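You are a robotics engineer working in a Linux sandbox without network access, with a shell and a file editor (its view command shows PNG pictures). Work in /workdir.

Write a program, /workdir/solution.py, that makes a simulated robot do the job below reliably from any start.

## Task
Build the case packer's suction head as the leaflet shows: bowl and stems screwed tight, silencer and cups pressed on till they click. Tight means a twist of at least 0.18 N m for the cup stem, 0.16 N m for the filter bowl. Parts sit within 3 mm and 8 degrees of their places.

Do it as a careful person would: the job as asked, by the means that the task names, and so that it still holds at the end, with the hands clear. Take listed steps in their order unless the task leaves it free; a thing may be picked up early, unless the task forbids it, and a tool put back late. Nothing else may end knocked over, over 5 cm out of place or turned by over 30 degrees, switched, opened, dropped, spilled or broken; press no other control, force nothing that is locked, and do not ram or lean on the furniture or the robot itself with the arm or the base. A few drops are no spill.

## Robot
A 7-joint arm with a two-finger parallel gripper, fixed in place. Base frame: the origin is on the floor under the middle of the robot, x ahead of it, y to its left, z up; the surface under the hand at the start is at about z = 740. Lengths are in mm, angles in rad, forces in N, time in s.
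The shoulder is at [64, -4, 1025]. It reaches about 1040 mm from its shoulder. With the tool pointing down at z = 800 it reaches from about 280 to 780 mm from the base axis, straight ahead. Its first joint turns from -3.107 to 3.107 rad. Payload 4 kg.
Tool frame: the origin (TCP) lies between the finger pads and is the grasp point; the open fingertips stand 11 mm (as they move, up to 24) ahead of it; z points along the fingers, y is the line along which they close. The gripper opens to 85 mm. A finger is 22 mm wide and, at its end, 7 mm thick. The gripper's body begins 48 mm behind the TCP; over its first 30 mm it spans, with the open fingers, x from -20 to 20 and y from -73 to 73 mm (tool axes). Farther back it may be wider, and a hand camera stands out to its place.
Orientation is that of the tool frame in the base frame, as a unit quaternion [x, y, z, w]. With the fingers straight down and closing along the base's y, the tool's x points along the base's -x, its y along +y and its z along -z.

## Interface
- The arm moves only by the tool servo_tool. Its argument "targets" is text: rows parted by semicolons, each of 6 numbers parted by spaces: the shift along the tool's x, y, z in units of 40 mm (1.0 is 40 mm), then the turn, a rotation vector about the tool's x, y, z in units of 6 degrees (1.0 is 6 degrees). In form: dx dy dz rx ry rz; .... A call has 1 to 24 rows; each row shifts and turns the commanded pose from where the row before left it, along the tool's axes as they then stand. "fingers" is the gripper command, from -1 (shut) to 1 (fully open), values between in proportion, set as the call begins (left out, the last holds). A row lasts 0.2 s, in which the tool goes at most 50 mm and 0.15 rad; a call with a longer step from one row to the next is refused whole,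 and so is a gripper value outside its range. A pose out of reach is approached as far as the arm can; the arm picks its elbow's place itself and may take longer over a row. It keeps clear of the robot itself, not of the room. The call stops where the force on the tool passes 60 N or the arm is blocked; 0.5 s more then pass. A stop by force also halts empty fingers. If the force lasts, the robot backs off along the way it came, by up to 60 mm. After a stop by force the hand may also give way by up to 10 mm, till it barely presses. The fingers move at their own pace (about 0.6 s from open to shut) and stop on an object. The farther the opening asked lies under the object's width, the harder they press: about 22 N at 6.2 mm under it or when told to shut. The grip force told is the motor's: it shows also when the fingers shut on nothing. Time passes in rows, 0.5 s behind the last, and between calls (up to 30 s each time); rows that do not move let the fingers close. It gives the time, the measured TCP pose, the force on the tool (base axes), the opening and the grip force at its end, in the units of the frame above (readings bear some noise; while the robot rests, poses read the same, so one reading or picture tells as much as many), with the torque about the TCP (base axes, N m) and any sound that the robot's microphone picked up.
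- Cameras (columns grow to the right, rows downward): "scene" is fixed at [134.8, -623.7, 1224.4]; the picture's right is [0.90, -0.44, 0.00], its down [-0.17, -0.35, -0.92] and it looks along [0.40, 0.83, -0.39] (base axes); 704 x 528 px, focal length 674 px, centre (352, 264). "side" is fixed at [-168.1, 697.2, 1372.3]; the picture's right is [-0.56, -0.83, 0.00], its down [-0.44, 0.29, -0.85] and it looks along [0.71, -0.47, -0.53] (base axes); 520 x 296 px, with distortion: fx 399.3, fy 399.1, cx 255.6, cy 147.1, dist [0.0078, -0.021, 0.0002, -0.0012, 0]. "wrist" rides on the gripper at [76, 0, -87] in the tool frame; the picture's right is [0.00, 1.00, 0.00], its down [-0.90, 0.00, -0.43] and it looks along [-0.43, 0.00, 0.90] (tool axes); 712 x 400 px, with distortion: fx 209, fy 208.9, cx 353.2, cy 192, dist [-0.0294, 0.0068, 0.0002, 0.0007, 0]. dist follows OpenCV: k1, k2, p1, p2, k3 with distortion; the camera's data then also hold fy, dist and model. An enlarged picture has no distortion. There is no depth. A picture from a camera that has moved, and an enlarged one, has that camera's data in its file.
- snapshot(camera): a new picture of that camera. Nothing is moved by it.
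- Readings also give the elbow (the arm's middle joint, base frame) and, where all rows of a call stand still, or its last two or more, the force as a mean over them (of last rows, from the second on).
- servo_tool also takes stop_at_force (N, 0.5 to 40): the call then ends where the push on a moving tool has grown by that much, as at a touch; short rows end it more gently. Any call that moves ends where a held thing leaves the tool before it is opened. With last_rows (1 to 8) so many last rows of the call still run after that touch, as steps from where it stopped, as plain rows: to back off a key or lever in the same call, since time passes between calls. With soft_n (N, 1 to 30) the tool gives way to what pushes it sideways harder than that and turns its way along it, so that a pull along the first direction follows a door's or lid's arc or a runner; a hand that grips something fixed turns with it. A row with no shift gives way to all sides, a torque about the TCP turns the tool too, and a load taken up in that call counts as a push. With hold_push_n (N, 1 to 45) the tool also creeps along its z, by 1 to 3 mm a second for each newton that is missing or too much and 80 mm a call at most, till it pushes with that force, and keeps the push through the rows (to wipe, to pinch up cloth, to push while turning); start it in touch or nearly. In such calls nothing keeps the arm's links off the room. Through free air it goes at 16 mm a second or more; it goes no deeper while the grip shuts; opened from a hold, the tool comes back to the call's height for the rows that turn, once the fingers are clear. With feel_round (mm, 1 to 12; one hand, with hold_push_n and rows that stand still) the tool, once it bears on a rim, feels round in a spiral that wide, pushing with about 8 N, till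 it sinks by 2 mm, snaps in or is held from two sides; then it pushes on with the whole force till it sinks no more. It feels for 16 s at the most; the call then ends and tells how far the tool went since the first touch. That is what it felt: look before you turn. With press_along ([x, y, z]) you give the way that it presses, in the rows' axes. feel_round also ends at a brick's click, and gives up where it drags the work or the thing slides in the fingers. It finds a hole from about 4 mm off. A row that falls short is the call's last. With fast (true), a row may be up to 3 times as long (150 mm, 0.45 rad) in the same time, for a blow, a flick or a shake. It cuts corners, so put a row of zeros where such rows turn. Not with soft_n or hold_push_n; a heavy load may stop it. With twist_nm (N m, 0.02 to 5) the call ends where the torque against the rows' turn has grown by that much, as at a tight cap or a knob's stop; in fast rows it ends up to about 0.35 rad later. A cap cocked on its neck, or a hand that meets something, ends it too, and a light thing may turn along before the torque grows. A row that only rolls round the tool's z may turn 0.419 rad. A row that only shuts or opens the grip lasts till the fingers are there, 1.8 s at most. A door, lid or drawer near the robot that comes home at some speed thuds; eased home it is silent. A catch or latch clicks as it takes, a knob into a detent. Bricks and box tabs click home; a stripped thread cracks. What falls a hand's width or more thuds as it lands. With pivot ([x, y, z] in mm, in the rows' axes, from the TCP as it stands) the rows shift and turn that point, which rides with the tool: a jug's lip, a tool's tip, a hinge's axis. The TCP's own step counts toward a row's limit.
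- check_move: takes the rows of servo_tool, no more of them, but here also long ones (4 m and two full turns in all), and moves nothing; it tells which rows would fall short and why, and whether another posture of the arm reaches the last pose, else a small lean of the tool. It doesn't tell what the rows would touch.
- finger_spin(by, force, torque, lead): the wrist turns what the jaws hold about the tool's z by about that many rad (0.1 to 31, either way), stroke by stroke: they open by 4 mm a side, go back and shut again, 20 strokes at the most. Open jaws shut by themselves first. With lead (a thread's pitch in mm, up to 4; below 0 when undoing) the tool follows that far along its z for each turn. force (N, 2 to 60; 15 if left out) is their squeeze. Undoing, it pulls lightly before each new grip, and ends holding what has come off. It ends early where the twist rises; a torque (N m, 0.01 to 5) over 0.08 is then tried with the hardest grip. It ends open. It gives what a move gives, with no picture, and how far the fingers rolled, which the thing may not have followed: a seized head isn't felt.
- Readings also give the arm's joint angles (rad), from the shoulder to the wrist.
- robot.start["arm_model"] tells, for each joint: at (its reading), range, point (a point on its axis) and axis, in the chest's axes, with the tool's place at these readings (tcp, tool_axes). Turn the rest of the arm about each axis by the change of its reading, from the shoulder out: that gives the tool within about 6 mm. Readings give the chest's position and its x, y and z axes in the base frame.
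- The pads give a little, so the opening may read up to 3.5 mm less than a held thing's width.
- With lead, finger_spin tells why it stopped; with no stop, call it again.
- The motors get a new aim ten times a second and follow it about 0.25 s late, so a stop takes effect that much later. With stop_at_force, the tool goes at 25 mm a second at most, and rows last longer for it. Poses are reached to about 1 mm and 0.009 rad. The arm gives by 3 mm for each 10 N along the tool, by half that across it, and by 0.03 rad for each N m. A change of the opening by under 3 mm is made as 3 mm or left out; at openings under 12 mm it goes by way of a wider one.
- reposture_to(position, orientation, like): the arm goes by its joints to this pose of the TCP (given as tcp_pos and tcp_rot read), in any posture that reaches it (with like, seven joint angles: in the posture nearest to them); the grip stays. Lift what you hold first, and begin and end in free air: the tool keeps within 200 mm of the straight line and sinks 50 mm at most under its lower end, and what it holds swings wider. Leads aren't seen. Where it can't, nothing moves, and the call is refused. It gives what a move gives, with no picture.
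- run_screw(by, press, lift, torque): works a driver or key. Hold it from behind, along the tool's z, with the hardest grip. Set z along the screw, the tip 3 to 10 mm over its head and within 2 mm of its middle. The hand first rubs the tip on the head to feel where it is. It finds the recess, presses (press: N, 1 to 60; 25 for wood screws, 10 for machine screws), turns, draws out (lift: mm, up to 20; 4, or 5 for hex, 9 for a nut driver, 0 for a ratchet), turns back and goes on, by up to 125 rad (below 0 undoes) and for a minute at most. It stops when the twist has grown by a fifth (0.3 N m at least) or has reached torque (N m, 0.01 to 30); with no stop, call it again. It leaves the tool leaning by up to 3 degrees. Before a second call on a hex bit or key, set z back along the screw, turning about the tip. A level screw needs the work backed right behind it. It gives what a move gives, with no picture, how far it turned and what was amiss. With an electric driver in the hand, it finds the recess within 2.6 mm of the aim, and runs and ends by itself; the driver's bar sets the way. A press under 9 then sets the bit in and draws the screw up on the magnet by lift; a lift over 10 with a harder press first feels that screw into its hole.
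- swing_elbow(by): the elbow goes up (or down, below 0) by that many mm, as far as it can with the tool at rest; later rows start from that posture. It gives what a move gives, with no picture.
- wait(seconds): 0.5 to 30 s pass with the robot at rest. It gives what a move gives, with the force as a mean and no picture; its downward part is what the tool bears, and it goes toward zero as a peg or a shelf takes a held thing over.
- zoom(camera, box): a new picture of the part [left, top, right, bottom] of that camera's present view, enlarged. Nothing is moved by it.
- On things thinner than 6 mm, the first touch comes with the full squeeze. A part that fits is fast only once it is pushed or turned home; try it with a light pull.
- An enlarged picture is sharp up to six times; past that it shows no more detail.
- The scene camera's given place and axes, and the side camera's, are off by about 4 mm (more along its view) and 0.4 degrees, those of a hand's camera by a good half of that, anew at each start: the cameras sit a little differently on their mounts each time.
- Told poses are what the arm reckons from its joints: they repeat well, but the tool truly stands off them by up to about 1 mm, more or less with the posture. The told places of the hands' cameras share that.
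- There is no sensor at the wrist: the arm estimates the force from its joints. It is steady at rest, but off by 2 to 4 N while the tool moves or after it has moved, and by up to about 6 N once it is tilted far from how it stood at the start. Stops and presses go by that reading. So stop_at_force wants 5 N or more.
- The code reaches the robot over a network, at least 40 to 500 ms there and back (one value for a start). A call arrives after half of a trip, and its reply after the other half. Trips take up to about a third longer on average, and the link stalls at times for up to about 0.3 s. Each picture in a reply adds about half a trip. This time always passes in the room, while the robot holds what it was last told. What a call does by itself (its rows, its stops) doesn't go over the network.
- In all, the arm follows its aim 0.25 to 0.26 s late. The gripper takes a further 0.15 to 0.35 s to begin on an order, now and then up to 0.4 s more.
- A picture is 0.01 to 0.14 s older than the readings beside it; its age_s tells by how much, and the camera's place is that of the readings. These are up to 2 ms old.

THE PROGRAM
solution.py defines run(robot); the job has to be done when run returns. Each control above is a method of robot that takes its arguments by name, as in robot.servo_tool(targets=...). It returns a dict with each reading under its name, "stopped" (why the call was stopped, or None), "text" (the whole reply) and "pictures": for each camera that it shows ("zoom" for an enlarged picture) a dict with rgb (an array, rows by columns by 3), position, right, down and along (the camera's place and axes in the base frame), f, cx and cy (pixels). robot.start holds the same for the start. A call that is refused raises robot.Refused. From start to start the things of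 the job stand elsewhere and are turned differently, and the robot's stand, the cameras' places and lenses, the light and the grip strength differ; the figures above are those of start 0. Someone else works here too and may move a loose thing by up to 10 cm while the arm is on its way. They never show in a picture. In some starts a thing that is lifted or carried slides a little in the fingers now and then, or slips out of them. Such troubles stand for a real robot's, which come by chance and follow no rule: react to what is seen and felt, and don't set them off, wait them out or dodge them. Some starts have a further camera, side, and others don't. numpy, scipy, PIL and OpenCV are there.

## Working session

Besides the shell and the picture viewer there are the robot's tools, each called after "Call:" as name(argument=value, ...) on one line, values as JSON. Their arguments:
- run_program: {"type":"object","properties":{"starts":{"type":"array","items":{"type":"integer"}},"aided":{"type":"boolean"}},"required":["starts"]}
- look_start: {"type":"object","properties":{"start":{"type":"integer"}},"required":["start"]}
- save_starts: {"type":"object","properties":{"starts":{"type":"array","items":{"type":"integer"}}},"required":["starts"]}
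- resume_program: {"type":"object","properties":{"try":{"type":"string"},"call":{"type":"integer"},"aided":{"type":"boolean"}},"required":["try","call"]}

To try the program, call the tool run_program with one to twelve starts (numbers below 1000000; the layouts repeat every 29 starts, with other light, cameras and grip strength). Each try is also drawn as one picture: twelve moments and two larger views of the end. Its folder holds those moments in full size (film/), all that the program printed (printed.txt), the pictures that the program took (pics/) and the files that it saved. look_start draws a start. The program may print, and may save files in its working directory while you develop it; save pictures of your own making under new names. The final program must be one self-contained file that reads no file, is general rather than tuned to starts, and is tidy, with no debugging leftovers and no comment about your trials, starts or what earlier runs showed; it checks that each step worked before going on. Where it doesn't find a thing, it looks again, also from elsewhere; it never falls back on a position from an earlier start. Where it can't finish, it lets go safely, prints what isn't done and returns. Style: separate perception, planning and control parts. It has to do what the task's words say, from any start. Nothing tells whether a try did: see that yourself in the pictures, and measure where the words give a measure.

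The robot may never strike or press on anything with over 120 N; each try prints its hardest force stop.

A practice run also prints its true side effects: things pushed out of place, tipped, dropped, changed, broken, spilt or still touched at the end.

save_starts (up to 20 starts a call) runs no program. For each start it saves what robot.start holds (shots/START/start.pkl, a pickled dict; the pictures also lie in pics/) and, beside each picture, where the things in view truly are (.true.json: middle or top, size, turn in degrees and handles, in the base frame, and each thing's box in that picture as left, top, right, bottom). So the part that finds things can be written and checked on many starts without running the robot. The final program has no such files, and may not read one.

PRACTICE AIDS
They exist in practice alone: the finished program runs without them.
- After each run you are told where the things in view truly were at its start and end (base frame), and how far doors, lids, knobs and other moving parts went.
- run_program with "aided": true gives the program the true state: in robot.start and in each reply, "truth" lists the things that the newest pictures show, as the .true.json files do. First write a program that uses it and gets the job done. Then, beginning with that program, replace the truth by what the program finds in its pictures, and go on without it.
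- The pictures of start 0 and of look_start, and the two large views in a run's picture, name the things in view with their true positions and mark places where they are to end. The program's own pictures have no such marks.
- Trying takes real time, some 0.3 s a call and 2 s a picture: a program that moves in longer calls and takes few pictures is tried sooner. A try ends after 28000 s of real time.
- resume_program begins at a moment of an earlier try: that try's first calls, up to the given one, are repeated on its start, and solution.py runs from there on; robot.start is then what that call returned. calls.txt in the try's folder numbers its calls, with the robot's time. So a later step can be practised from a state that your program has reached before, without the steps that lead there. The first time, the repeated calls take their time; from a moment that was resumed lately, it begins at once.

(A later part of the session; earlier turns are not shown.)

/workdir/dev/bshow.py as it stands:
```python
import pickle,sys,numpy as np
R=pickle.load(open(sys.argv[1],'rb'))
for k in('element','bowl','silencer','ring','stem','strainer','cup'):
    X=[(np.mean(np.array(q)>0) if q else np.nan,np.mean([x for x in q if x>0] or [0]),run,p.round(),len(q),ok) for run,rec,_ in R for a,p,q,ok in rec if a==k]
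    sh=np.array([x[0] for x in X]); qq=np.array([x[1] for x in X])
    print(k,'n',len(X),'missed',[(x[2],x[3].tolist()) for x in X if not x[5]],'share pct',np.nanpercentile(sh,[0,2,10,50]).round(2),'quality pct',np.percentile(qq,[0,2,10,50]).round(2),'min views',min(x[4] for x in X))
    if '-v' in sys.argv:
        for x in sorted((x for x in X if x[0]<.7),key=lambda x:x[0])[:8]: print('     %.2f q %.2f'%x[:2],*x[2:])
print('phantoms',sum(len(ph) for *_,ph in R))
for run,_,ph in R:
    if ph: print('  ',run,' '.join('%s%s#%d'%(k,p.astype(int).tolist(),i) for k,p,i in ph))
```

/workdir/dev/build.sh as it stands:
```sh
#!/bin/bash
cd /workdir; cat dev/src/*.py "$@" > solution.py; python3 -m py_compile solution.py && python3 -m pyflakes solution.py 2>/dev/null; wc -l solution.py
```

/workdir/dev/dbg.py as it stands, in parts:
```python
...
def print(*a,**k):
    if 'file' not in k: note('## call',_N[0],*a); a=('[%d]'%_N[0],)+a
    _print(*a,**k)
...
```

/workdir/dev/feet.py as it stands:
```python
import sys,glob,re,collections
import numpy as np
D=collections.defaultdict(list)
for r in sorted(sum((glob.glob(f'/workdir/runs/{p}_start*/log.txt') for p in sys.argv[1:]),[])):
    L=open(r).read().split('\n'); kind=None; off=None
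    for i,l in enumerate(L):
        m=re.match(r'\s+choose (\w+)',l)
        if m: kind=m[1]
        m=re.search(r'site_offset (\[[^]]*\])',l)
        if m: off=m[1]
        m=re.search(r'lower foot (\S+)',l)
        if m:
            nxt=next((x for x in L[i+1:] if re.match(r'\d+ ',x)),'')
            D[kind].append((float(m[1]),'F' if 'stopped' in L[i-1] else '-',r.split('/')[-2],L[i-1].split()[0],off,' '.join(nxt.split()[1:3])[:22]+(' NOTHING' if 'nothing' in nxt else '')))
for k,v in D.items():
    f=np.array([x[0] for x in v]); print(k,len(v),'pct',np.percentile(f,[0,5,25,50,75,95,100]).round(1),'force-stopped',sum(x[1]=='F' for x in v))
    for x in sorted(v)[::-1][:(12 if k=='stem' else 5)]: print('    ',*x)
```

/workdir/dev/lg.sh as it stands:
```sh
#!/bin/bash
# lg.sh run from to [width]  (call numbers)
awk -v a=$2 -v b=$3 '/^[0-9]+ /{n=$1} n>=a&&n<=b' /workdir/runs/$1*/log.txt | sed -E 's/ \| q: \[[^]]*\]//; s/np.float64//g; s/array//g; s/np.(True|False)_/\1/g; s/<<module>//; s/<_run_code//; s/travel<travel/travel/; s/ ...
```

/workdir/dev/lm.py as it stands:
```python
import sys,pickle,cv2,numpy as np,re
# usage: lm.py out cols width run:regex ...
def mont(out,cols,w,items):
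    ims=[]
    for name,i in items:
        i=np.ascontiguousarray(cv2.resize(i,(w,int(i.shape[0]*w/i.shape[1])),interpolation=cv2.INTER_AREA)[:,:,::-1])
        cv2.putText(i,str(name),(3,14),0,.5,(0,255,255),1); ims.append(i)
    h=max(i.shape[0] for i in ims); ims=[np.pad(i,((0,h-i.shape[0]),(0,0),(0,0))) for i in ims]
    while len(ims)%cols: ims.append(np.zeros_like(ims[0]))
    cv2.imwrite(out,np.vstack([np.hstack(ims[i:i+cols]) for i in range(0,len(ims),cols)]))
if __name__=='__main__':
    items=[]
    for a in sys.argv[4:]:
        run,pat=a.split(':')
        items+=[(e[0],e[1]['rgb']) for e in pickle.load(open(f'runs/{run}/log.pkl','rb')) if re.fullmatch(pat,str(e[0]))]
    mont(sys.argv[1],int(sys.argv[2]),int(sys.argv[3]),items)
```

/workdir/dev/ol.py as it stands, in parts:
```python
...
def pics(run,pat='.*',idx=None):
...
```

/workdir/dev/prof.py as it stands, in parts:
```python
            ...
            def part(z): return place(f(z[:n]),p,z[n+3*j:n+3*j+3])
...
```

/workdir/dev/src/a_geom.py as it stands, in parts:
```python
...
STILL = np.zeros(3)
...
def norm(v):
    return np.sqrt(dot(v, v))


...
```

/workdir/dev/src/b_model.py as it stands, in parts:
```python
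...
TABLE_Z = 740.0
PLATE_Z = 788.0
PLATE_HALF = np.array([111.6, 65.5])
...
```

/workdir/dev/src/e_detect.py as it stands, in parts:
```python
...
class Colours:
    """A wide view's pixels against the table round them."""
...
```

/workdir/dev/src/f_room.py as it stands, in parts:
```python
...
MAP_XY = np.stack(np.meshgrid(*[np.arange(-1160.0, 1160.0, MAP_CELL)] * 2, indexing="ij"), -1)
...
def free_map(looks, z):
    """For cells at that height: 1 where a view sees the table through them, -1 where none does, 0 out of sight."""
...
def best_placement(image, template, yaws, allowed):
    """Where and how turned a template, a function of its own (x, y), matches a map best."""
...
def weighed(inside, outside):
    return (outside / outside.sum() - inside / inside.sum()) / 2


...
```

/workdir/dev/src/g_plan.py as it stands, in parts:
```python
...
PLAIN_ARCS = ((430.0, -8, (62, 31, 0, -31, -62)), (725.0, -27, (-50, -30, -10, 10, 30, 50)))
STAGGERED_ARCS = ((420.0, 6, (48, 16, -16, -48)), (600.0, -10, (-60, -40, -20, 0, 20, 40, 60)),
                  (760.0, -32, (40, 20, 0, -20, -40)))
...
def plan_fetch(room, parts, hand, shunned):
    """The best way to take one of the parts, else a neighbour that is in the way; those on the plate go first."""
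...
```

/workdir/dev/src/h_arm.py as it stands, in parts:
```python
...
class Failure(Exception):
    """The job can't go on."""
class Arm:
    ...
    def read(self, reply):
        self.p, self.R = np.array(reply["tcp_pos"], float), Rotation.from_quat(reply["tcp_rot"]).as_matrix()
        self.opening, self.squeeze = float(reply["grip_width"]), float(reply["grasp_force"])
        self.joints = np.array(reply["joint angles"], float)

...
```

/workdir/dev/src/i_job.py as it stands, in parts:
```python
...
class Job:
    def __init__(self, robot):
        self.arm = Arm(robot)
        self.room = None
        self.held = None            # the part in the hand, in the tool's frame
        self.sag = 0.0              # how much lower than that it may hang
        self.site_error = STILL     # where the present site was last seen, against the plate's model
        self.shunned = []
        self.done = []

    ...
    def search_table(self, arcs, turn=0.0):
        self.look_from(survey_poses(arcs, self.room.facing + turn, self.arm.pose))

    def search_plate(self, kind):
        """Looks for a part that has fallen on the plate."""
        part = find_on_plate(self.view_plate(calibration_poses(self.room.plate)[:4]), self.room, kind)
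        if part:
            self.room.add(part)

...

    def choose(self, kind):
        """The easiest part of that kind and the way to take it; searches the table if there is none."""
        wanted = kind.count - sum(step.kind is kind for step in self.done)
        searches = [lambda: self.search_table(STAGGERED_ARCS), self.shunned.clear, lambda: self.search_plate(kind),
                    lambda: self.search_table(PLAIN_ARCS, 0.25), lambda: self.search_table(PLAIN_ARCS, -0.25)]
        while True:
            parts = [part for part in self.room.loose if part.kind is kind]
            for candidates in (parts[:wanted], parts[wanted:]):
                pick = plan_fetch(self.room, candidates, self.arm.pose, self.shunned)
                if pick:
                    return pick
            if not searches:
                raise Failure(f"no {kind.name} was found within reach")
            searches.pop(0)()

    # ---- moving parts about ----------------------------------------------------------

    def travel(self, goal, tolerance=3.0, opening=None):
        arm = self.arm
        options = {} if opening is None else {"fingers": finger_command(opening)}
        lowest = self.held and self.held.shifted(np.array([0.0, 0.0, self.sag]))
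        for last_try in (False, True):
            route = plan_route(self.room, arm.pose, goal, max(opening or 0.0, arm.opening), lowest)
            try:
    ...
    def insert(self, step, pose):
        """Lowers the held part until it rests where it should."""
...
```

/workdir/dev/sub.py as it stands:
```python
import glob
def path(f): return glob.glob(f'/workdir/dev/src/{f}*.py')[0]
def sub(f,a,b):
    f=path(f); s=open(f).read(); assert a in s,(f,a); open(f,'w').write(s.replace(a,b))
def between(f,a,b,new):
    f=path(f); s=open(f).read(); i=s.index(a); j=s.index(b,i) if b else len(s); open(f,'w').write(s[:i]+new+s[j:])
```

```bash
cd /workdir; python3 - <<'E'
import sys; sys.path.insert(0,'dev')
from sub import sub,between
between('i','    def choose(self, kind):','    # ---- moving parts about','''    def easiest(self, kind):
        """The way to take the easiest known part of that kind, the surest sightings first; or None."""
        wanted = kind.count - sum(step.kind is kind for step in self.done)
        parts = [part for part in self.room.loose if part.kind is kind]
        return (plan_fetch(self.room, parts[:wanted], self.arm.pose, self.shunned)
                or plan_fetch(self.room, parts[wanted:], self.arm.pose, self.shunned))

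    def choose(self, kind):
        """The way to take a part of that kind; while there is none, goes on with the next of its searches."""
        searches = [lambda: self.search_table(STAGGERED_ARCS), self.shunned.clear, lambda: self.search_plate(kind),
                    lambda: self.search_table(PLAIN_ARCS, 0.25), lambda: self.search_table(PLAIN_ARCS, -0.25)]
        pick, limit = self.easiest(kind), self.searches_made + 2 * len(searches)
        while pick is None:
            if self.searches_made == limit:
                raise Failure(f"no {kind.name} was found within reach")
            searches[self.searches_made % len(searches)]()
            self.searches_made += 1
            pick = self.easiest(kind)
        return pick

''')
sub('i','''        self.shunned = []
''','''        self.searches_made = 0      # for the present step's part
        self.shunned = []
''')
sub('i','''        self.site_error = STILL
        for attempt''','''        self.site_error, self.searches_made = STILL, 0
        for attempt''')
E
dev/build.sh dev/dbg.py; awk 'length>120' dev/src/*.py
for r in 034_start53 034_start51 034_start52 031_start72; do echo == $r; n=$(grep -m1 -E "^[0-9]+ snapshot.*(search_table|choose)" runs/$r/log.txt | cut -d' ' -f1); dev/lg.sh $r 70 $((n+34)) 400 | grep -E "choose|update_parts|##|DONE" | tail -7 | cut -c1-330; done
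```

```text
2378 solution.py
== 034_start53
 work_through DONE strainer (88.0 43.0) t=1241 real=1168
 choose strainer [392. 36. 749.] up roll 0 tilt 0 lean 0 end 0 slack 16 aside 0
 work_through DONE strainer (88.0 -43.0) t=1258 real=1190
 choose strainer [721. -14. 750.] up roll 0 tilt 0 lean 0 end 0 slack 16 aside 0
 work_through DONE strainer (-88.0 43.0) t=1275 real=1212
 update_parts cup [ 537. -205. 760.] up; cup [ 613. -415. 759.] up; cup [ 303. -161. 760.] up; cup [ 729. -213. 760.] up; strainer [743. 27. 750.] up
 choose strainer [743. 27. 750.] up roll -45 tilt 0 lean 0 end 0 slack 16 aside 0
== 034_start51
## call 532 Setback: the part slipped in the fingers.
 update_parts cup [ 865. -191. 760.] up
 choose cup [ 865. -191. 760.] up roll 0 tilt -36 lean -36 end 0 slack 16 aside 0
 choose cup [ 673. -176. 760.] up roll 0 tilt 0 lean 0 end 0 slack 16 aside 0
 work_through DONE cup (-88.0 43.0) t=1651 real=1665
 update_parts cup [ 517. -321. 759.] yaw-80
 choose cup [ 517. -321. 759.] yaw-80 roll -34 tilt 32 lean -55 end 0 slack 16 aside 0
== 034_start52
 work_through DONE strainer (88.0 43.0) t=1452 real=1403
 choose strainer [616. -72. 749.] up roll 0 tilt 0 lean 0 end 0 slack 16 aside 0
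 work_through DONE strainer (88.0 -43.0) t=1471 real=1423
 choose strainer [ 486. -283. 750.] up roll 0 tilt 0 lean 0 end 0 slack 16 aside 0
 work_through DONE strainer (-88.0 43.0) t=1492 real=1444
 update_parts cup [ 492. -200. 760.] up; cup [568. -97. 760.] up; cup [ 679. -273. 760.] up; cup [330. 114. 760.] up; strainer [458. 80. 750.] up
 choose strainer [458. 80. 750.] up roll -15 tilt 0 lean 0 end 0 slack 16 aside 0
== 031_start72
197 snapshot look_from<choose pic 74 
199 snapshot look_from<choose pic 75 
201 snapshot look_from<choose pic 76 
203 snapshot look_from<choose pic 77 
205 snapshot look_from<choose pic 78 
 update_parts cup [ 391. -103. 759.] up; cup [ 685. -192. 760.] up; ring [545. 219. 744.] up; cup [ 782. -266. 759.] up; stem [638. 249. 753.] yaw120; strainer [662. 168. 750.] up; strainer [ 659. -264. 750.] up; cup [ 654. -496. 760.] up; stem [641. 411. 753.] yaw100; strainer [694. 46. 750.] up; stem [689. 100. 753.] yaw60; st
 choose ring [545. 219. 744.] up roll 0 tilt 0 lean 0 end 0 slack 16 aside 0
```

```bash
cd /workdir; cp -r dev/src dev/src_bak9
```

```text
(no output)
```

Call:
run_program(starts=[84,86,89,90,92,95,96,99,100,101,105,106])

```text
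start 84: the program ran to its end; ended at 1666 s after 613 calls; force stops 0; side effects: none; picture: runs/035_start84/film.png
truly, at the start (base frame, mm): spacer ring middle [494.0, -99.0, 744.0], turned -52.0 degrees; dust strainer middle [347.0, -622.0, 749.0], turned -10.0 degrees; spacer ring middle [815.0, -413.0, 744.0], turned -166.0 degrees; dust strainer middle [270.0, -476.0, 749.0], turned -137.0 degrees; spacer ring middle [681.0, -247.0, 744.0], turned 92.0 degrees; dust strainer middle [255.0, -588.0, 749.0], turned 41.0 degrees; spacer ring middle [364.0, -268.0, 744.0], turned -117.0 degrees; dust strainer middle [318.0, -548.0, 749.0], turned -57.0 degrees; filter element middle [685.0, -156.0, 758.0], turned 38.0 degrees; cup stem middle [629.0, -452.0, 752.0], turned -108.0 degrees; suction cup middle [115.0, -575.0, 759.0], turned -25.0 degrees; cup stem middle [730.0, -87.0, 752.0], turned -132.0 degrees; suction cup middle [215.0, -680.0, 759.0], turned 143.0 degrees; cup stem middle [708.0, -354.0, 752.0], turned -57.0 degrees; suction cup middle [325.0, -357.0, 759.0], turned 137.0 degrees; cup stem middle [774.0, -204.0, 752.0], turned 14.0 degrees
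truly, at the end (base frame, mm): spacer ring middle [399.0, -453.0, 792.0], turned -30.0 degrees; dust strainer middle [399.0, -453.0, 847.0], turned 2.0 degrees; spacer ring middle [459.0, -514.0, 792.0], turned 122.0 degrees; dust strainer middle [584.0, -388.0, 847.0], turned -107.0 degrees; spacer ring middle [583.0, -389.0, 792.0], turned 116.0 degrees; dust strainer middle [460.0, -514.0, 847.0], turned 62.0 degrees; spacer ring middle [524.0, -328.0, 792.0], turned -170.0 degrees; dust strainer middle [524.0, -328.0, 847.0], turned -28.0 degrees; filter element middle [512.0, -401.0, 806.0], turned 10.0 degrees; cup stem middle [584.0, -389.0, 821.0], turned -138.0 degrees; suction cup middle [584.0, -389.0, 852.0], turned 27.0 degrees; cup stem middle [523.0, -328.0, 821.0], turned -149.0 degrees; suction cup middle [399.0, -452.0, 852.0], turned 163.0 degrees; cup stem middle [399.0, -452.0, 821.0], turned 96.0 degrees; suction cup middle [523.0, -328.0, 852.0], turned 149.0 degrees; cup stem middle [460.0, -513.0, 821.0], turned 60.0 degrees
[151] Setback: the spacer ring has moved in the fingers.
[303] Setback: the part slipped in the fingers.
[346] Setback: the part slipped in the fingers.
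[483] Setback: the part slipped in the fingers.
[500] Setback: the part slipped in the fingers.
[552] Setback: the part slipped in the fingers.
[573] Setback: the part slipped in the fingers.
[613] The suction head is built.
real 2438 s, cpu 151 s

start 86: the program ran to its end; ended at 1722 s after 642 calls; force stops 0; side effects: none; picture: runs/035_start86/film.png
truly, at the start (base frame, mm): spacer ring middle [740.0, 63.0, 744.0], turned -61.0 degrees; spacer ring middle [746.0, -141.0, 744.0], turned -29.0 degrees; dust strainer middle [756.0, -338.0, 749.0], turned -28.0 degrees; spacer ring middle [436.0, -158.0, 744.0], turned 89.0 degrees; dust strainer middle [831.0, -519.0, 749.0], turned -87.0 degrees; spacer ring middle [620.0, -28.0, 744.0], turned 21.0 degrees; dust strainer middle [562.0, -248.0, 749.0], turned -86.0 degrees; filter element middle [550.0, -85.0, 758.0], turned 60.0 degrees; cup stem middle [809.0, 182.0, 752.0], turned -180.0 degrees; suction cup middle [811.0, -634.0, 759.0], turned -154.0 degrees; cup stem middle [529.0, 260.0, 752.0], turned 50.0 degrees; suction cup middle [469.0, -403.0, 759.0], turned 20.0 degrees; cup stem middle [752.0, -37.0, 752.0], turned 103.0 degrees; suction cup middle [481.0, -217.0, 759.0], turned 12.0 degrees; cup stem middle [691.0, 169.0, 752.0], turned 47.0 degrees; suction cup middle [670.0, -408.0, 759.0], turned -156.0 degrees
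truly, at the end (base frame, mm): spacer ring middle [688.0, -112.0, 792.0], turned -18.0 degrees; dust strainer middle [689.0, -288.0, 847.0], turned -32.0 degrees; spacer ring middle [602.0, -288.0, 792.0], turned 29.0 degrees; dust strainer middle [602.0, -289.0, 847.0], turned -60.0 degrees; spacer ring middle [603.0, -113.0, 792.0], turned 68.0 degrees; dust strainer middle [688.0, -112.0, 847.0], turned -64.0 degrees; spacer ring middle [687.0, -288.0, 792.0], turned -94.0 degrees; dust strainer middle [602.0, -113.0, 847.0], turned -101.0 degrees; filter element middle [645.0, -173.0, 806.0], turned 54.0 degrees; cup stem middle [688.0, -288.0, 821.0], turned 98.0 degrees; suction cup middle [688.0, -288.0, 852.0], turned -132.0 degrees; cup stem middle [602.0, -112.0, 821.0], turned 67.0 degrees; suction cup middle [688.0, -112.0, 852.0], turned 56.0 degrees; cup stem middle [688.0, -112.0, 821.0], turned 82.0 degrees; suction cup middle [602.0, -112.0, 852.0], turned 23.0 degrees; cup stem middle [602.0, -288.0, 821.0], turned 59.0 degrees
[164] Setback: the part slipped in the fingers.
[354] Setback: the part slipped in the fingers.
[496] Setback: the part slipped in the fingers.
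[642] The suction head is built.
real 2519 s, cpu 181 s

start 89: the program ran to its end; ended at 1792 s after 530 calls; force stops 0; side effects: none; picture: runs/035_start89/film.png
truly, at the start (base frame, mm): spacer ring middle [557.0, 237.0, 744.0], turned -97.0 degrees; dust strainer middle [564.0, 38.0, 749.0], turned -167.0 degrees; spacer ring middle [756.0, 79.0, 744.0], turned -18.0 degrees; dust strainer middle [511.0, -274.0, 749.0], turned -4.0 degrees; spacer ring middle [600.0, 384.0, 744.0], turned 129.0 degrees; dust strainer middle [719.0, -299.0, 749.0], turned -117.0 degrees; spacer ring middle [496.0, -95.0, 744.0], turned 110.0 degrees; dust strainer middle [518.0, -134.0, 749.0], turned -113.0 degrees; filter element middle [537.0, -49.0, 758.0], turned -89.0 degrees; cup stem middle [604.0, 124.0, 752.0], turned 18.0 degrees; suction cup middle [793.0, -405.0, 759.0], turned -106.0 degrees; cup stem middle [679.0, 163.0, 752.0], turned -31.0 degrees; suction cup middle [414.0, -464.0, 759.0], turned 80.0 degrees; cup stem middle [493.0, -30.0, 752.0], turned -174.0 degrees; suction cup middle [524.0, -350.0, 759.0], turned -101.0 degrees; cup stem middle [727.0, 283.0, 752.0], turned 27.0 degrees
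truly, at the end (base frame, mm): spacer ring middle [689.0, -12.0, 792.0], turned -80.0 degrees; dust strainer middle [602.0, -188.0, 847.0], turned 80.0 degrees; spacer ring middle [688.0, -189.0, 792.0], turned -73.0 degrees; dust strainer middle [601.0, -12.0, 847.0], turned 26.0 degrees; spacer ring middle [603.0, -187.0, 792.0], turned 133.0 degrees; dust strainer middle [688.0, -188.0, 847.0], turned -110.0 degrees; spacer ring middle [603.0, -12.0, 792.0], turned 97.0 degrees; dust strainer middle [688.0, -12.0, 847.0], turned -113.0 degrees; filter element middle [645.0, -72.0, 806.0], turned -90.0 degrees; cup stem middle [602.0, -188.0, 821.0], turned -119.0 degrees; suction cup middle [688.0, -188.0, 852.0], turned -88.0 degrees; cup stem middle [602.0, -12.0, 821.0], turned -101.0 degrees; suction cup middle [602.0, -188.0, 852.0], turned 114.0 degrees; cup stem middle [688.0, -12.0, 821.0], turned 105.0 degrees; suction cup middle [688.0, -12.0, 852.0], turned -71.0 degrees; cup stem middle [688.0, -188.0, 821.0], turned 65.0 degrees
[498] Setback: the part slipped in the fingers.
[530] The suction head is built.
real 2464 s, cpu 128 s

start 90: the program ran to its end; ended at 1565 s after 532 calls; force stops 0; side effects: none; picture: runs/035_start90/film.png
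truly, at the start (base frame, mm): spacer ring middle [560.0, 184.0, 744.0], turned 118.0 degrees; dust strainer middle [696.0, -231.0, 749.0], turned 4.0 degrees; spacer ring middle [407.0, -47.0, 744.0], turned -175.0 degrees; dust strainer middle [507.0, -512.0, 749.0], turned -95.0 degrees; spacer ring middle [726.0, 228.0, 744.0], turned -32.0 degrees; dust strainer middle [687.0, -63.0, 749.0], turned -37.0 degrees; spacer ring middle [620.0, 9.0, 744.0], turned 120.0 degrees; dust strainer middle [738.0, -261.0, 749.0], turned -4.0 degrees; filter element middle [791.0, 80.0, 758.0], turned 81.0 degrees; cup stem middle [732.0, -78.0, 752.0], turned 2.0 degrees; suction cup middle [499.0, -270.0, 759.0], turned -22.0 degrees; cup stem middle [576.0, 85.0, 752.0], turned 150.0 degrees; suction cup middle [570.0, -412.0, 759.0], turned -32.0 degrees; cup stem middle [476.0, 148.0, 752.0], turned -54.0 degrees; suction cup middle [429.0, -354.0, 759.0], turned 156.0 degrees; cup stem middle [389.0, 91.0, 752.0], turned -83.0 degrees
truly, at the end (base frame, mm): spacer ring middle [553.0, -288.0, 792.0], turned 143.0 degrees; dust strainer middle [552.0, -113.0, 847.0], turned -4.0 degrees; spacer ring middle [552.0, -113.0, 792.0], turned 149.0 degrees; dust strainer middle [552.0, -289.0, 847.0], turned -76.0 degrees; spacer ring middle [638.0, -289.0, 792.0], turned -92.0 degrees; dust strainer middle [639.0, -112.0, 847.0], turned -57.0 degrees; spacer ring middle [639.0, -112.0, 792.0], turned 168.0 degrees; dust strainer middle [639.0, -288.0, 847.0], turned -9.0 degrees; filter element middle [595.0, -173.0, 806.0], turned 55.0 degrees; cup stem middle [638.0, -288.0, 821.0], turned 52.0 degrees; suction cup middle [638.0, -289.0, 853.0], turned -26.0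 degrees; cup stem middle [552.0, -112.0, 821.0], turned 65.0 degrees; suction cup middle [552.0, -112.0, 852.0], turned -9.0 degrees; cup stem middle [552.0, -288.0, 821.0], turned 147.0 degrees; suction cup middle [638.0, -112.0, 852.0], turned -171.0 degrees; cup stem middle [638.0, -112.0, 821.0], turned -99.0 degrees
[532] The suction head is built.
real 2238 s, cpu 154 s

start 92: the program ran to its end; ended at 1555 s after 574 calls; force stops 0; side effects: none; picture: runs/035_start92/film.png
truly, at the start (base frame, mm): spacer ring middle [569.0, 14.0, 744.0], turned -22.0 degrees; dust strainer middle [685.0, -555.0, 749.0], turned -109.0 degrees; spacer ring middle [653.0, 160.0, 744.0], turned -120.0 degrees; dust strainer middle [785.0, -585.0, 749.0], turned 173.0 degrees; spacer ring middle [681.0, -112.0, 744.0], turned 38.0 degrees; dust strainer middle [473.0, -554.0, 749.0], turned 64.0 degrees; spacer ring middle [495.0, 217.0, 744.0], turned 76.0 degrees; filter element middle [490.0, -89.0, 758.0], turned -43.0 degrees; cup stem middle [670.0, -47.0, 752.0], turned -131.0 degrees; suction cup middle [732.0, -446.0, 759.0], turned 94.0 degrees; cup stem middle [412.0, 100.0, 752.0], turned -55.0 degrees; suction cup middle [474.0, -198.0, 759.0], turned 111.0 degrees; cup stem middle [381.0, 173.0, 752.0], turned -143.0 degrees; suction cup middle [592.0, -662.0, 759.0], turned -67.0 degrees; cup stem middle [640.0, 45.0, 752.0], turned -154.0 degrees; suction cup middle [330.0, -292.0, 759.0], turned 79.0 degrees
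truly, at the end (base frame, mm): spacer ring middle [552.0, -111.0, 792.0], turned -67.0 degrees; dust strainer middle [637.0, -112.0, 847.0], turned -79.0 degrees; spacer ring middle [639.0, -112.0, 792.0], turned -87.0 degrees; dust strainer middle [638.0, -288.0, 847.0], turned -174.0 degrees; spacer ring middle [637.0, -289.0, 792.0], turned -7.0 degrees; dust strainer middle [552.0, -112.0, 847.0], turned 104.0 degrees; spacer ring middle [552.0, -287.0, 792.0], turned 94.0 degrees; dust strainer middle [552.0, -288.0, 847.0], turned 35.0 degrees; filter element middle [595.0, -172.0, 806.0], turned -49.0 degrees; cup stem middle [552.0, -112.0, 821.0], turned -117.0 degrees; suction cup middle [552.0, -288.0, 852.0], turned 97.0 degrees; cup stem middle [552.0, -288.0, 821.0], turned -133.0 degrees; suction cup middle [552.0, -112.0, 852.0], turned 131.0 degrees; cup stem middle [638.0, -112.0, 821.0], turned 79.0 degrees; suction cup middle [638.0, -288.0, 852.0], turned -38.0 degrees; cup stem middle [638.0, -288.0, 821.0], turned -128.0 degrees
[574] The suction head is built.
real 2228 s, cpu 179 s

start 95: the program ran to its end; ended at 1886 s after 603 calls; force stops 0; side effects: none; picture: runs/035_start95/film.png
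truly, at the start (base frame, mm): spacer ring middle [864.0, 235.0, 744.0], turned -64.0 degrees; dust strainer middle [737.0, -230.0, 749.0], turned 11.0 degrees; spacer ring middle [561.0, 387.0, 744.0], turned -67.0 degrees; dust strainer middle [451.0, -322.0, 749.0], turned 41.0 degrees; spacer ring middle [555.0, 308.0, 744.0], turned 171.0 degrees; dust strainer middle [510.0, -316.0, 749.0], turned 63.0 degrees; spacer ring middle [722.0, 96.0, 744.0], turned -9.0 degrees; filter element middle [740.0, 47.0, 758.0], turned -139.0 degrees; cup stem middle [586.0, 435.0, 752.0], turned 94.0 degrees; suction cup middle [636.0, -201.0, 759.0], turned 61.0 degrees; cup stem middle [767.0, 162.0, 752.0], turned -1.0 degrees; suction cup middle [351.0, -258.0, 759.0], turned 69.0 degrees; cup stem middle [671.0, 180.0, 752.0], turned -96.0 degrees; suction cup middle [756.0, -323.0, 759.0], turned 35.0 degrees; cup stem middle [704.0, 292.0, 752.0], turned 161.0 degrees; suction cup middle [480.0, -175.0, 759.0], turned -4.0 degrees
truly, at the end (base frame, mm): spacer ring middle [602.0, -88.0, 792.0], turned -28.0 degrees; dust strainer middle [602.0, -89.0, 847.0], turned 21.0 degrees; spacer ring middle [688.0, 89.0, 792.0], turned -53.0 degrees; dust strainer middle [688.0, 88.0, 847.0], turned 88.0 degrees; spacer ring middle [602.0, 87.0, 792.0], turned 92.0 degrees; dust strainer middle [603.0, 88.0, 847.0], turned 108.0 degrees; spacer ring middle [688.0, -89.0, 792.0], turned -58.0 degrees; dust strainer middle [687.0, -88.0, 847.0], turned 43.0 degrees; filter element middle [646.0, 28.0, 806.0], turned -140.0 degrees; cup stem middle [602.0, -88.0, 821.0], turned 68.0 degrees; suction cup middle [602.0, 88.0, 852.0], turned 83.0 degrees; cup stem middle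 [688.0, 88.0, 821.0], turned 90.0 degrees; suction cup middle [602.0, -88.0, 852.0], turned 99.0 degrees; cup stem middle [602.0, 88.0, 821.0], turned -114.0 degrees; suction cup middle [688.0, -88.0, 852.0], turned 55.0 degrees; cup stem middle [688.0, -88.0, 821.0], turned 59.0 degrees
[365] Setback: the part slipped in the fingers.
[416] Setback: the part slipped in the fingers.
[603] The suction head is built.
real 2518 s, cpu 208 s

start 96: the program ran to its end; ended at 1450 s after 534 calls; force stops 0; side effects: none; picture: runs/035_start96/film.png
truly, at the start (base frame, mm): spacer ring middle [672.0, 67.0, 744.0], turned -3.0 degrees; dust strainer middle [618.0, -346.0, 749.0], turned -82.0 degrees; spacer ring middle [494.0, -242.0, 744.0], turned 89.0 degrees; dust strainer middle [679.0, -391.0, 749.0], turned -144.0 degrees; spacer ring middle [352.0, 105.0, 744.0], turned -49.0 degrees; dust strainer middle [749.0, -433.0, 749.0], turned 53.0 degrees; spacer ring middle [685.0, -22.0, 744.0], turned 39.0 degrees; dust strainer middle [797.0, -536.0, 749.0], turned -32.0 degrees; filter element middle [422.0, 139.0, 758.0], turned -98.0 degrees; cup stem middle [486.0, -109.0, 752.0], turned -167.0 degrees; suction cup middle [496.0, -567.0, 759.0], turned -54.0 degrees; cup stem middle [711.0, 162.0, 752.0], turned -145.0 degrees; suction cup middle [419.0, -337.0, 759.0], turned -153.0 degrees; cup stem middle [604.0, 103.0, 752.0], turned -44.0 degrees; suction cup middle [559.0, -459.0, 759.0], turned 90.0 degrees; cup stem middle [619.0, 189.0, 752.0], turned 126.0 degrees
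truly, at the end (base frame, mm): spacer ring middle [552.0, -62.0, 792.0], turned -61.0 degrees; dust strainer middle [552.0, -62.0, 847.0], turned -57.0 degrees; spacer ring middle [638.0, -239.0, 792.0], turned 35.0 degrees; dust strainer middle [638.0, -63.0, 847.0], turned -118.0 degrees; spacer ring middle [552.0, -238.0, 792.0], turned -20.0 degrees; dust strainer middle [552.0, -238.0, 847.0], turned 91.0 degrees; spacer ring middle [638.0, -61.0, 792.0], turned 81.0 degrees; dust strainer middle [638.0, -238.0, 847.0], turned -18.0 degrees; filter element middle [595.0, -122.0, 806.0], turned -131.0 degrees; cup stem middle [638.0, -238.0, 821.0], turned 53.0 degrees; suction cup middle [638.0, -238.0, 852.0], turned -23.0 degrees; cup stem middle [638.0, -62.0, 821.0], turned -94.0 degrees; suction cup middle [638.0, -62.0, 852.0], turned -115.0 degrees; cup stem middle [552.0, -62.0, 821.0], turned -110.0 degrees; suction cup middle [552.0, -62.0, 852.0], turned 132.0 degrees; cup stem middle [552.0, -238.0, 821.0], turned 52.0 degrees
[534] The suction head is built.
real 2125 s, cpu 128 s

start 99: the program ran to its end; ended at 1627 s after 553 calls; force stops 0; side effects: none; picture: runs/035_start99/film.png
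truly, at the start (base frame, mm): spacer ring middle [718.0, -45.0, 744.0], turned -8.0 degrees; dust strainer middle [717.0, -409.0, 749.0], turned -8.0 degrees; spacer ring middle [538.0, 338.0, 744.0], turned 91.0 degrees; dust strainer middle [588.0, -264.0, 749.0], turned 28.0 degrees; spacer ring middle [554.0, 151.0, 744.0], turned 58.0 degrees; dust strainer middle [704.0, -242.0, 749.0], turned -92.0 degrees; spacer ring middle [476.0, 70.0, 744.0], turned -108.0 degrees; dust strainer middle [711.0, -193.0, 749.0], turned 10.0 degrees; filter element middle [652.0, 244.0, 758.0], turned -75.0 degrees; cup stem middle [486.0, 201.0, 752.0], turned 148.0 degrees; suction cup middle [526.0, -324.0, 759.0], turned -142.0 degrees; cup stem middle [684.0, 362.0, 752.0], turned 100.0 degrees; suction cup middle [769.0, -274.0, 759.0], turned 77.0 degrees; cup stem middle [419.0, 68.0, 752.0], turned 27.0 degrees; suction cup middle [497.0, -467.0, 759.0], turned 115.0 degrees; cup stem middle [691.0, 91.0, 752.0], turned -69.0 degrees
truly, at the end (base frame, mm): spacer ring middle [553.0, 38.0, 792.0], turned -59.0 degrees; dust strainer middle [638.0, -138.0, 847.0], turned 12.0 degrees; spacer ring middle [638.0, -137.0, 792.0], turned 13.0 degrees; dust strainer middle [552.0, 38.0, 847.0], turned 59.0 degrees; spacer ring middle [552.0, -138.0, 792.0], turned 84.0 degrees; dust strainer middle [553.0, -138.0, 847.0], turned -87.0 degrees; spacer ring middle [638.0, 39.0, 792.0], turned -68.0 degrees; dust strainer middle [638.0, 38.0, 847.0], turned 45.0 degrees; filter element middle [596.0, -22.0, 806.0], turned -101.0 degrees; cup stem middle [552.0, 38.0, 821.0], turned 85.0 degrees; suction cup middle [638.0, 38.0, 852.0], turned -105.0 degrees; cup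 stem middle [638.0, -138.0, 821.0], turned 65.0 degrees; suction cup middle [638.0, -138.0, 852.0], turned 65.0 degrees; cup stem middle [638.0, 38.0, 821.0], turned 85.0 degrees; suction cup middle [552.0, -138.0, 852.0], turned 143.0 degrees; cup stem middle [552.0, -138.0, 821.0], turned 64.0 degrees
[284] Setback: the part slipped in the fingers.
[294] Setback: the fingers met something.
[553] The suction head is built.
real 2226 s, cpu 130 s

start 100: the program ran to its end; ended at 1449 s after 532 calls; force stops 0; side effects: none; picture: runs/035_start100/film.png
truly, at the start (base frame, mm): spacer ring middle [499.0, 41.0, 744.0], turned -31.0 degrees; dust strainer middle [549.0, -135.0, 749.0], turned -69.0 degrees; spacer ring middle [430.0, 3.0, 744.0], turned 11.0 degrees; dust strainer middle [574.0, -199.0, 749.0], turned -133.0 degrees; spacer ring middle [722.0, 266.0, 744.0], turned -132.0 degrees; dust strainer middle [567.0, -77.0, 749.0], turned 36.0 degrees; spacer ring middle [837.0, 267.0, 744.0], turned -109.0 degrees; dust strainer middle [679.0, -200.0, 749.0], turned -40.0 degrees; filter element middle [735.0, -56.0, 758.0], turned -91.0 degrees; cup stem middle [686.0, 370.0, 752.0], turned -120.0 degrees; suction cup middle [487.0, -194.0, 759.0], turned -70.0 degrees; cup stem middle [747.0, 205.0, 752.0], turned 119.0 degrees; suction cup middle [735.0, -393.0, 759.0], turned 152.0 degrees; cup stem middle [743.0, 68.0, 752.0], turned -74.0 degrees; suction cup middle [426.0, -273.0, 759.0], turned 157.0 degrees; cup stem middle [611.0, 385.0, 752.0], turned 176.0 degrees
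truly, at the end (base frame, mm): spacer ring middle [603.0, 88.0, 792.0], turned -87.0 degrees; dust strainer middle [602.0, -88.0, 847.0], turned -78.0 degrees; spacer ring middle [689.0, 88.0, 792.0], turned 62.0 degrees; dust strainer middle [688.0, 87.0, 847.0], turned -104.0 degrees; spacer ring middle [603.0, -88.0, 792.0], turned -103.0 degrees; dust strainer middle [688.0, -88.0, 847.0], turned 20.0 degrees; spacer ring middle [689.0, -88.0, 792.0], turned 178.0 degrees; dust strainer middle [603.0, 88.0, 847.0], turned -13.0 degrees; filter element middle [646.0, 28.0, 806.0], turned -83.0 degrees; cup stem middle [602.0, 88.0, 821.0], turned -107.0 degrees; suction cup middle [602.0, 88.0, 852.0], turned -35.0 degrees; cup stem middle [688.0, 88.0, 821.0], turned 86.0 degrees; suction cup middle [688.0, -88.0, 853.0], turned 172.0 degrees; cup stem middle [688.0, -88.0, 821.0], turned -107.0 degrees; suction cup middle [688.0, 88.0, 852.0], turned -160.0 degrees; cup stem middle [602.0, -88.0, 821.0], turned 68.0 degrees
[532] The suction head is built.
real 2216 s, cpu 135 s

start 101: the program ran to its end; ended at 1698 s after 526 calls; force stops 0; side effects: none; picture: runs/035_start101/film.png
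truly, at the start (base frame, mm): spacer ring middle [546.0, 220.0, 744.0], turned 13.0 degrees; dust strainer middle [695.0, 45.0, 749.0], turned -60.0 degrees; spacer ring middle [717.0, 231.0, 744.0], turned 65.0 degrees; dust strainer middle [660.0, -264.0, 749.0], turned -97.0 degrees; spacer ring middle [616.0, 353.0, 744.0], turned 45.0 degrees; dust strainer middle [662.0, 168.0, 749.0], turned 132.0 degrees; spacer ring middle [491.0, 108.0, 744.0], turned -65.0 degrees; dust strainer middle [617.0, -169.0, 749.0], turned 115.0 degrees; filter element middle [460.0, -42.0, 758.0], turned 165.0 degrees; cup stem middle [439.0, 344.0, 752.0], turned 37.0 degrees; suction cup middle [685.0, -192.0, 759.0], turned 149.0 degrees; cup stem middle [639.0, 249.0, 752.0], turned -147.0 degrees; suction cup middle [392.0, -103.0, 759.0], turned 39.0 degrees; cup stem middle [643.0, 411.0, 752.0], turned -177.0 degrees; suction cup middle [655.0, -496.0, 759.0], turned -9.0 degrees; cup stem middle [691.0, 100.0, 752.0], turned 158.0 degrees
truly, at the end (base frame, mm): spacer ring middle [637.0, 88.0, 792.0], turned 45.0 degrees; dust strainer middle [552.0, 88.0, 847.0], turned -54.0 degrees; spacer ring middle [639.0, -88.0, 792.0], turned -9.0 degrees; dust strainer middle [552.0, -88.0, 847.0], turned -83.0 degrees; spacer ring middle [552.0, -87.0, 792.0], turned 62.0 degrees; dust strainer middle [638.0, 88.0, 847.0], turned 125.0 degrees; spacer ring middle [551.0, 87.0, 792.0], turned -129.0 degrees; dust strainer middle [638.0, -89.0, 847.0], turned 153.0 degrees; filter element middle [596.0, 28.0, 806.0], turned 174.0 degrees; cup stem middle [638.0, 88.0, 821.0], turned 90.0 degrees; suction cup middle [552.0, 88.0, 852.0], turned 177.0 degrees; cup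 stem middle [552.0, 88.0, 821.0], turned 77.0 degrees; suction cup middle [638.0, 88.0, 852.0], turned 65.0 degrees; cup stem middle [552.0, -88.0, 821.0], turned 70.0 degrees; suction cup middle [638.0, -88.0, 852.0], turned 28.0 degrees; cup stem middle [638.0, -88.0, 821.0], turned 71.0 degrees
[494] Setback: the part slipped in the fingers.
[526] The suction head is built.
real 2326 s, cpu 155 s

start 105: the program ran to its end; ended at 126 s after 84 calls; force stops 0; side effects: none; picture: runs/035_start105/film.png
truly, at the start (base frame, mm): spacer ring middle [736.0, -101.0, 744.0], turned 123.0 degrees; dust strainer middle [545.0, -620.0, 749.0], turned -165.0 degrees; dust strainer middle [495.0, -202.0, 749.0], turned -4.0 degrees; spacer ring middle [776.0, 154.0, 744.0], turned -68.0 degrees; dust strainer middle [819.0, -476.0, 749.0], turned 28.0 degrees; spacer ring middle [693.0, 124.0, 744.0], turned 100.0 degrees; dust strainer middle [420.0, -542.0, 749.0], turned 158.0 degrees; filter element middle [588.0, 3.0, 758.0], turned 78.0 degrees; cup stem middle [673.0, 45.0, 752.0], turned -21.0 degrees; suction cup middle [438.0, -683.0, 759.0], turned 102.0 degrees; cup stem middle [575.0, 284.0, 752.0], turned 146.0 degrees; suction cup middle [670.0, -399.0, 759.0], turned 101.0 degrees; cup stem middle [417.0, 6.0, 752.0], turned 17.0 degrees; suction cup middle [354.0, -458.0, 759.0], turned -140.0 degrees; cup stem middle [606.0, 175.0, 752.0], turned -85.0 degrees; suction cup middle [500.0, -450.0, 759.0], turned 169.0 degrees
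truly, at the end (base frame, mm): spacer ring middle [736.0, -101.0, 744.0], turned 123.0 degrees; dust strainer middle [545.0, -620.0, 749.0], turned -165.0 degrees; spacer ring middle [680.0, -163.0, 744.0], turned -99.0 degrees; dust strainer middle [495.0, -202.0, 749.0], turned -4.0 degrees; spacer ring middle [776.0, 154.0, 744.0], turned -68.0 degrees; dust strainer middle [819.0, -476.0, 749.0], turned 28.0 degrees; spacer ring middle [693.0, 124.0, 744.0], turned 100.0 degrees; dust strainer middle [420.0, -542.0, 749.0], turned 158.0 degrees; filter element middle [588.0, 3.0, 758.0], turned 78.0 degrees; cup stem middle [673.0, 45.0, 752.0], turned -21.0 degrees; suction cup middle [438.0, -683.0, 759.0], turned 102.0 degrees; cup stem middle [575.0, 284.0, 752.0], turned 146.0 degrees; suction cup middle [670.0, -399.0, 759.0], turned 101.0 degrees; cup stem middle [417.0, 6.0, 752.0], turned 17.0 degrees; suction cup middle [354.0, -458.0, 759.0], turned -140.0 degrees; cup stem middle [606.0, 175.0, 752.0], turned -85.0 degrees
[82] Stopped: the plate was not found.
[84] Not mounted: filter element, filter bowl, silencer, spacer ring, spacer ring, spacer ring, spacer ring, cup stem, cup stem, cup stem, cup stem, dust strainer, dust strainer, dust strainer, dust strainer, suction cup, suction cup, suction cup, suction cup.
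real 377 s, cpu 33 s

start 106: the program ran to its end; ended at 1912 s after 720 calls; force stops 0; side effects: none; picture: runs/035_start106/film.png
truly, at the start (base frame, mm): spacer ring middle [766.0, 25.0, 744.0], turned 111.0 degrees; dust strainer middle [423.0, -398.0, 749.0], turned -41.0 degrees; spacer ring middle [697.0, 235.0, 744.0], turned -66.0 degrees; dust strainer middle [552.0, -295.0, 749.0], turned -70.0 degrees; spacer ring middle [634.0, 229.0, 744.0], turned -156.0 degrees; dust strainer middle [549.0, 68.0, 749.0], turned -23.0 degrees; spacer ring middle [352.0, 294.0, 744.0], turned -86.0 degrees; dust strainer middle [544.0, -57.0, 749.0], turned 86.0 degrees; filter element middle [794.0, 121.0, 758.0], turned -45.0 degrees; cup stem middle [515.0, 438.0, 752.0], turned 80.0 degrees; suction cup middle [724.0, -325.0, 759.0], turned -155.0 degrees; cup stem middle [652.0, 149.0, 752.0], turned 153.0 degrees; suction cup middle [612.0, -320.0, 759.0], turned -111.0 degrees; cup stem middle [594.0, 293.0, 752.0], turned 82.0 degrees; suction cup middle [619.0, -398.0, 759.0], turned -21.0 degrees; cup stem middle [554.0, 135.0, 752.0], turned 170.0 degrees
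truly, at the end (base frame, mm): spacer ring middle [689.0, -139.0, 792.0], turned 65.0 degrees; dust strainer middle [602.0, -138.0, 847.0], turned -8.0 degrees; spacer ring middle [689.0, 38.0, 792.0], turned -37.0 degrees; dust strainer middle [688.0, 38.0, 847.0], turned -36.0 degrees; spacer ring middle [603.0, 37.0, 792.0], turned 141.0 degrees; dust strainer middle [688.0, -138.0, 847.0], turned -43.0 degrees; spacer ring middle [603.0, -138.0, 792.0], turned -100.0 degrees; dust strainer middle [602.0, 37.0, 847.0], turned 97.0 degrees; filter element middle [645.0, -22.0, 806.0], turned -77.0 degrees; cup stem middle [688.0, -138.0, 821.0], turned 61.0 degrees; suction cup middle [942.0, -290.0, 758.0], turned -16.0 degrees; cup stem middle [688.0, 38.0, 821.0], turned 116.0 degrees; suction cup middle [602.0, 38.0, 852.0], turned -76.0 degrees; cup stem middle [602.0, -138.0, 821.0], turned 34.0 degrees; suction cup middle [602.0, -138.0, 852.0], turned -1.0 degrees; cup stem middle [602.0, 38.0, 821.0], turned 99.0 degrees
[311] Setback: the part slipped in the fingers.
[521] Setback: the part slipped in the fingers.
[718] Stopped: no suction cup was found within reach.
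[720] Not mounted: suction cup.
real 2854 s, cpu 434 s
```

```bash
cd /workdir; grep -E "table_direction|adjust_plate|##" runs/035_start105/log.txt | cut -c1-200; cat > /tmp/t8.py <<'E'
exec(open('/workdir/dev/ol.py').read())
run=sys.argv[1]
vs=[v for v in pics(run,'overview') if 'face_table' not in v.e['name']]
looks=[(v,Colours(v)) for v in vs]
m=free_map(looks,PLATE_Z); g=free_map(looks,TABLE_Z)
def template(x, y):
    beyond = np.maximum(np.abs(x) - PLATE_HALF[0], np.abs(y) - PLATE_HALF[1])
    return weighed((beyond < 0) & (beyond > -24), (beyond > 0) & (beyond < 24))
print(best_placement(m, template, np.radians(np.arange(0, 180, 3)),norm(MAP_XY) < 850))
sh=lambda m:np.dstack([((m+1)*120).astype('u1')[::-1,::-1][:270]]*3)
row=np.hstack([sh(m),sh(g)])
ims=[]
for i in (2,3,7,8):
    v,c=looks[i]; ims.append(cv2.resize(np.hstack([v.rgb,np.dstack([(c.table.astype('f4')*255).astype('u1')]*3)]),(1160,326)))
cv2.imwrite('/tmp/m.png',np.vstack([row]+ims[:3])[...,::-1])
E
python3 /tmp/t8.py 035_start105
```

```text
   table_direction 0 (0.1s)
   table_direction -1 (0.1s)
## call 82 Stopped: the plate was not found.
## call 84 Not mounted: filter element, filter bowl, silencer, spacer ring, spacer ring, spacer ring, spacer ring, cup stem, cup stem, cup stem, cup stem, dust strainer, dust strainer, dust strainer, 
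(np.float32(0.36759812), np.float64(1.6755160819145565), array([148.,  40.]))
```

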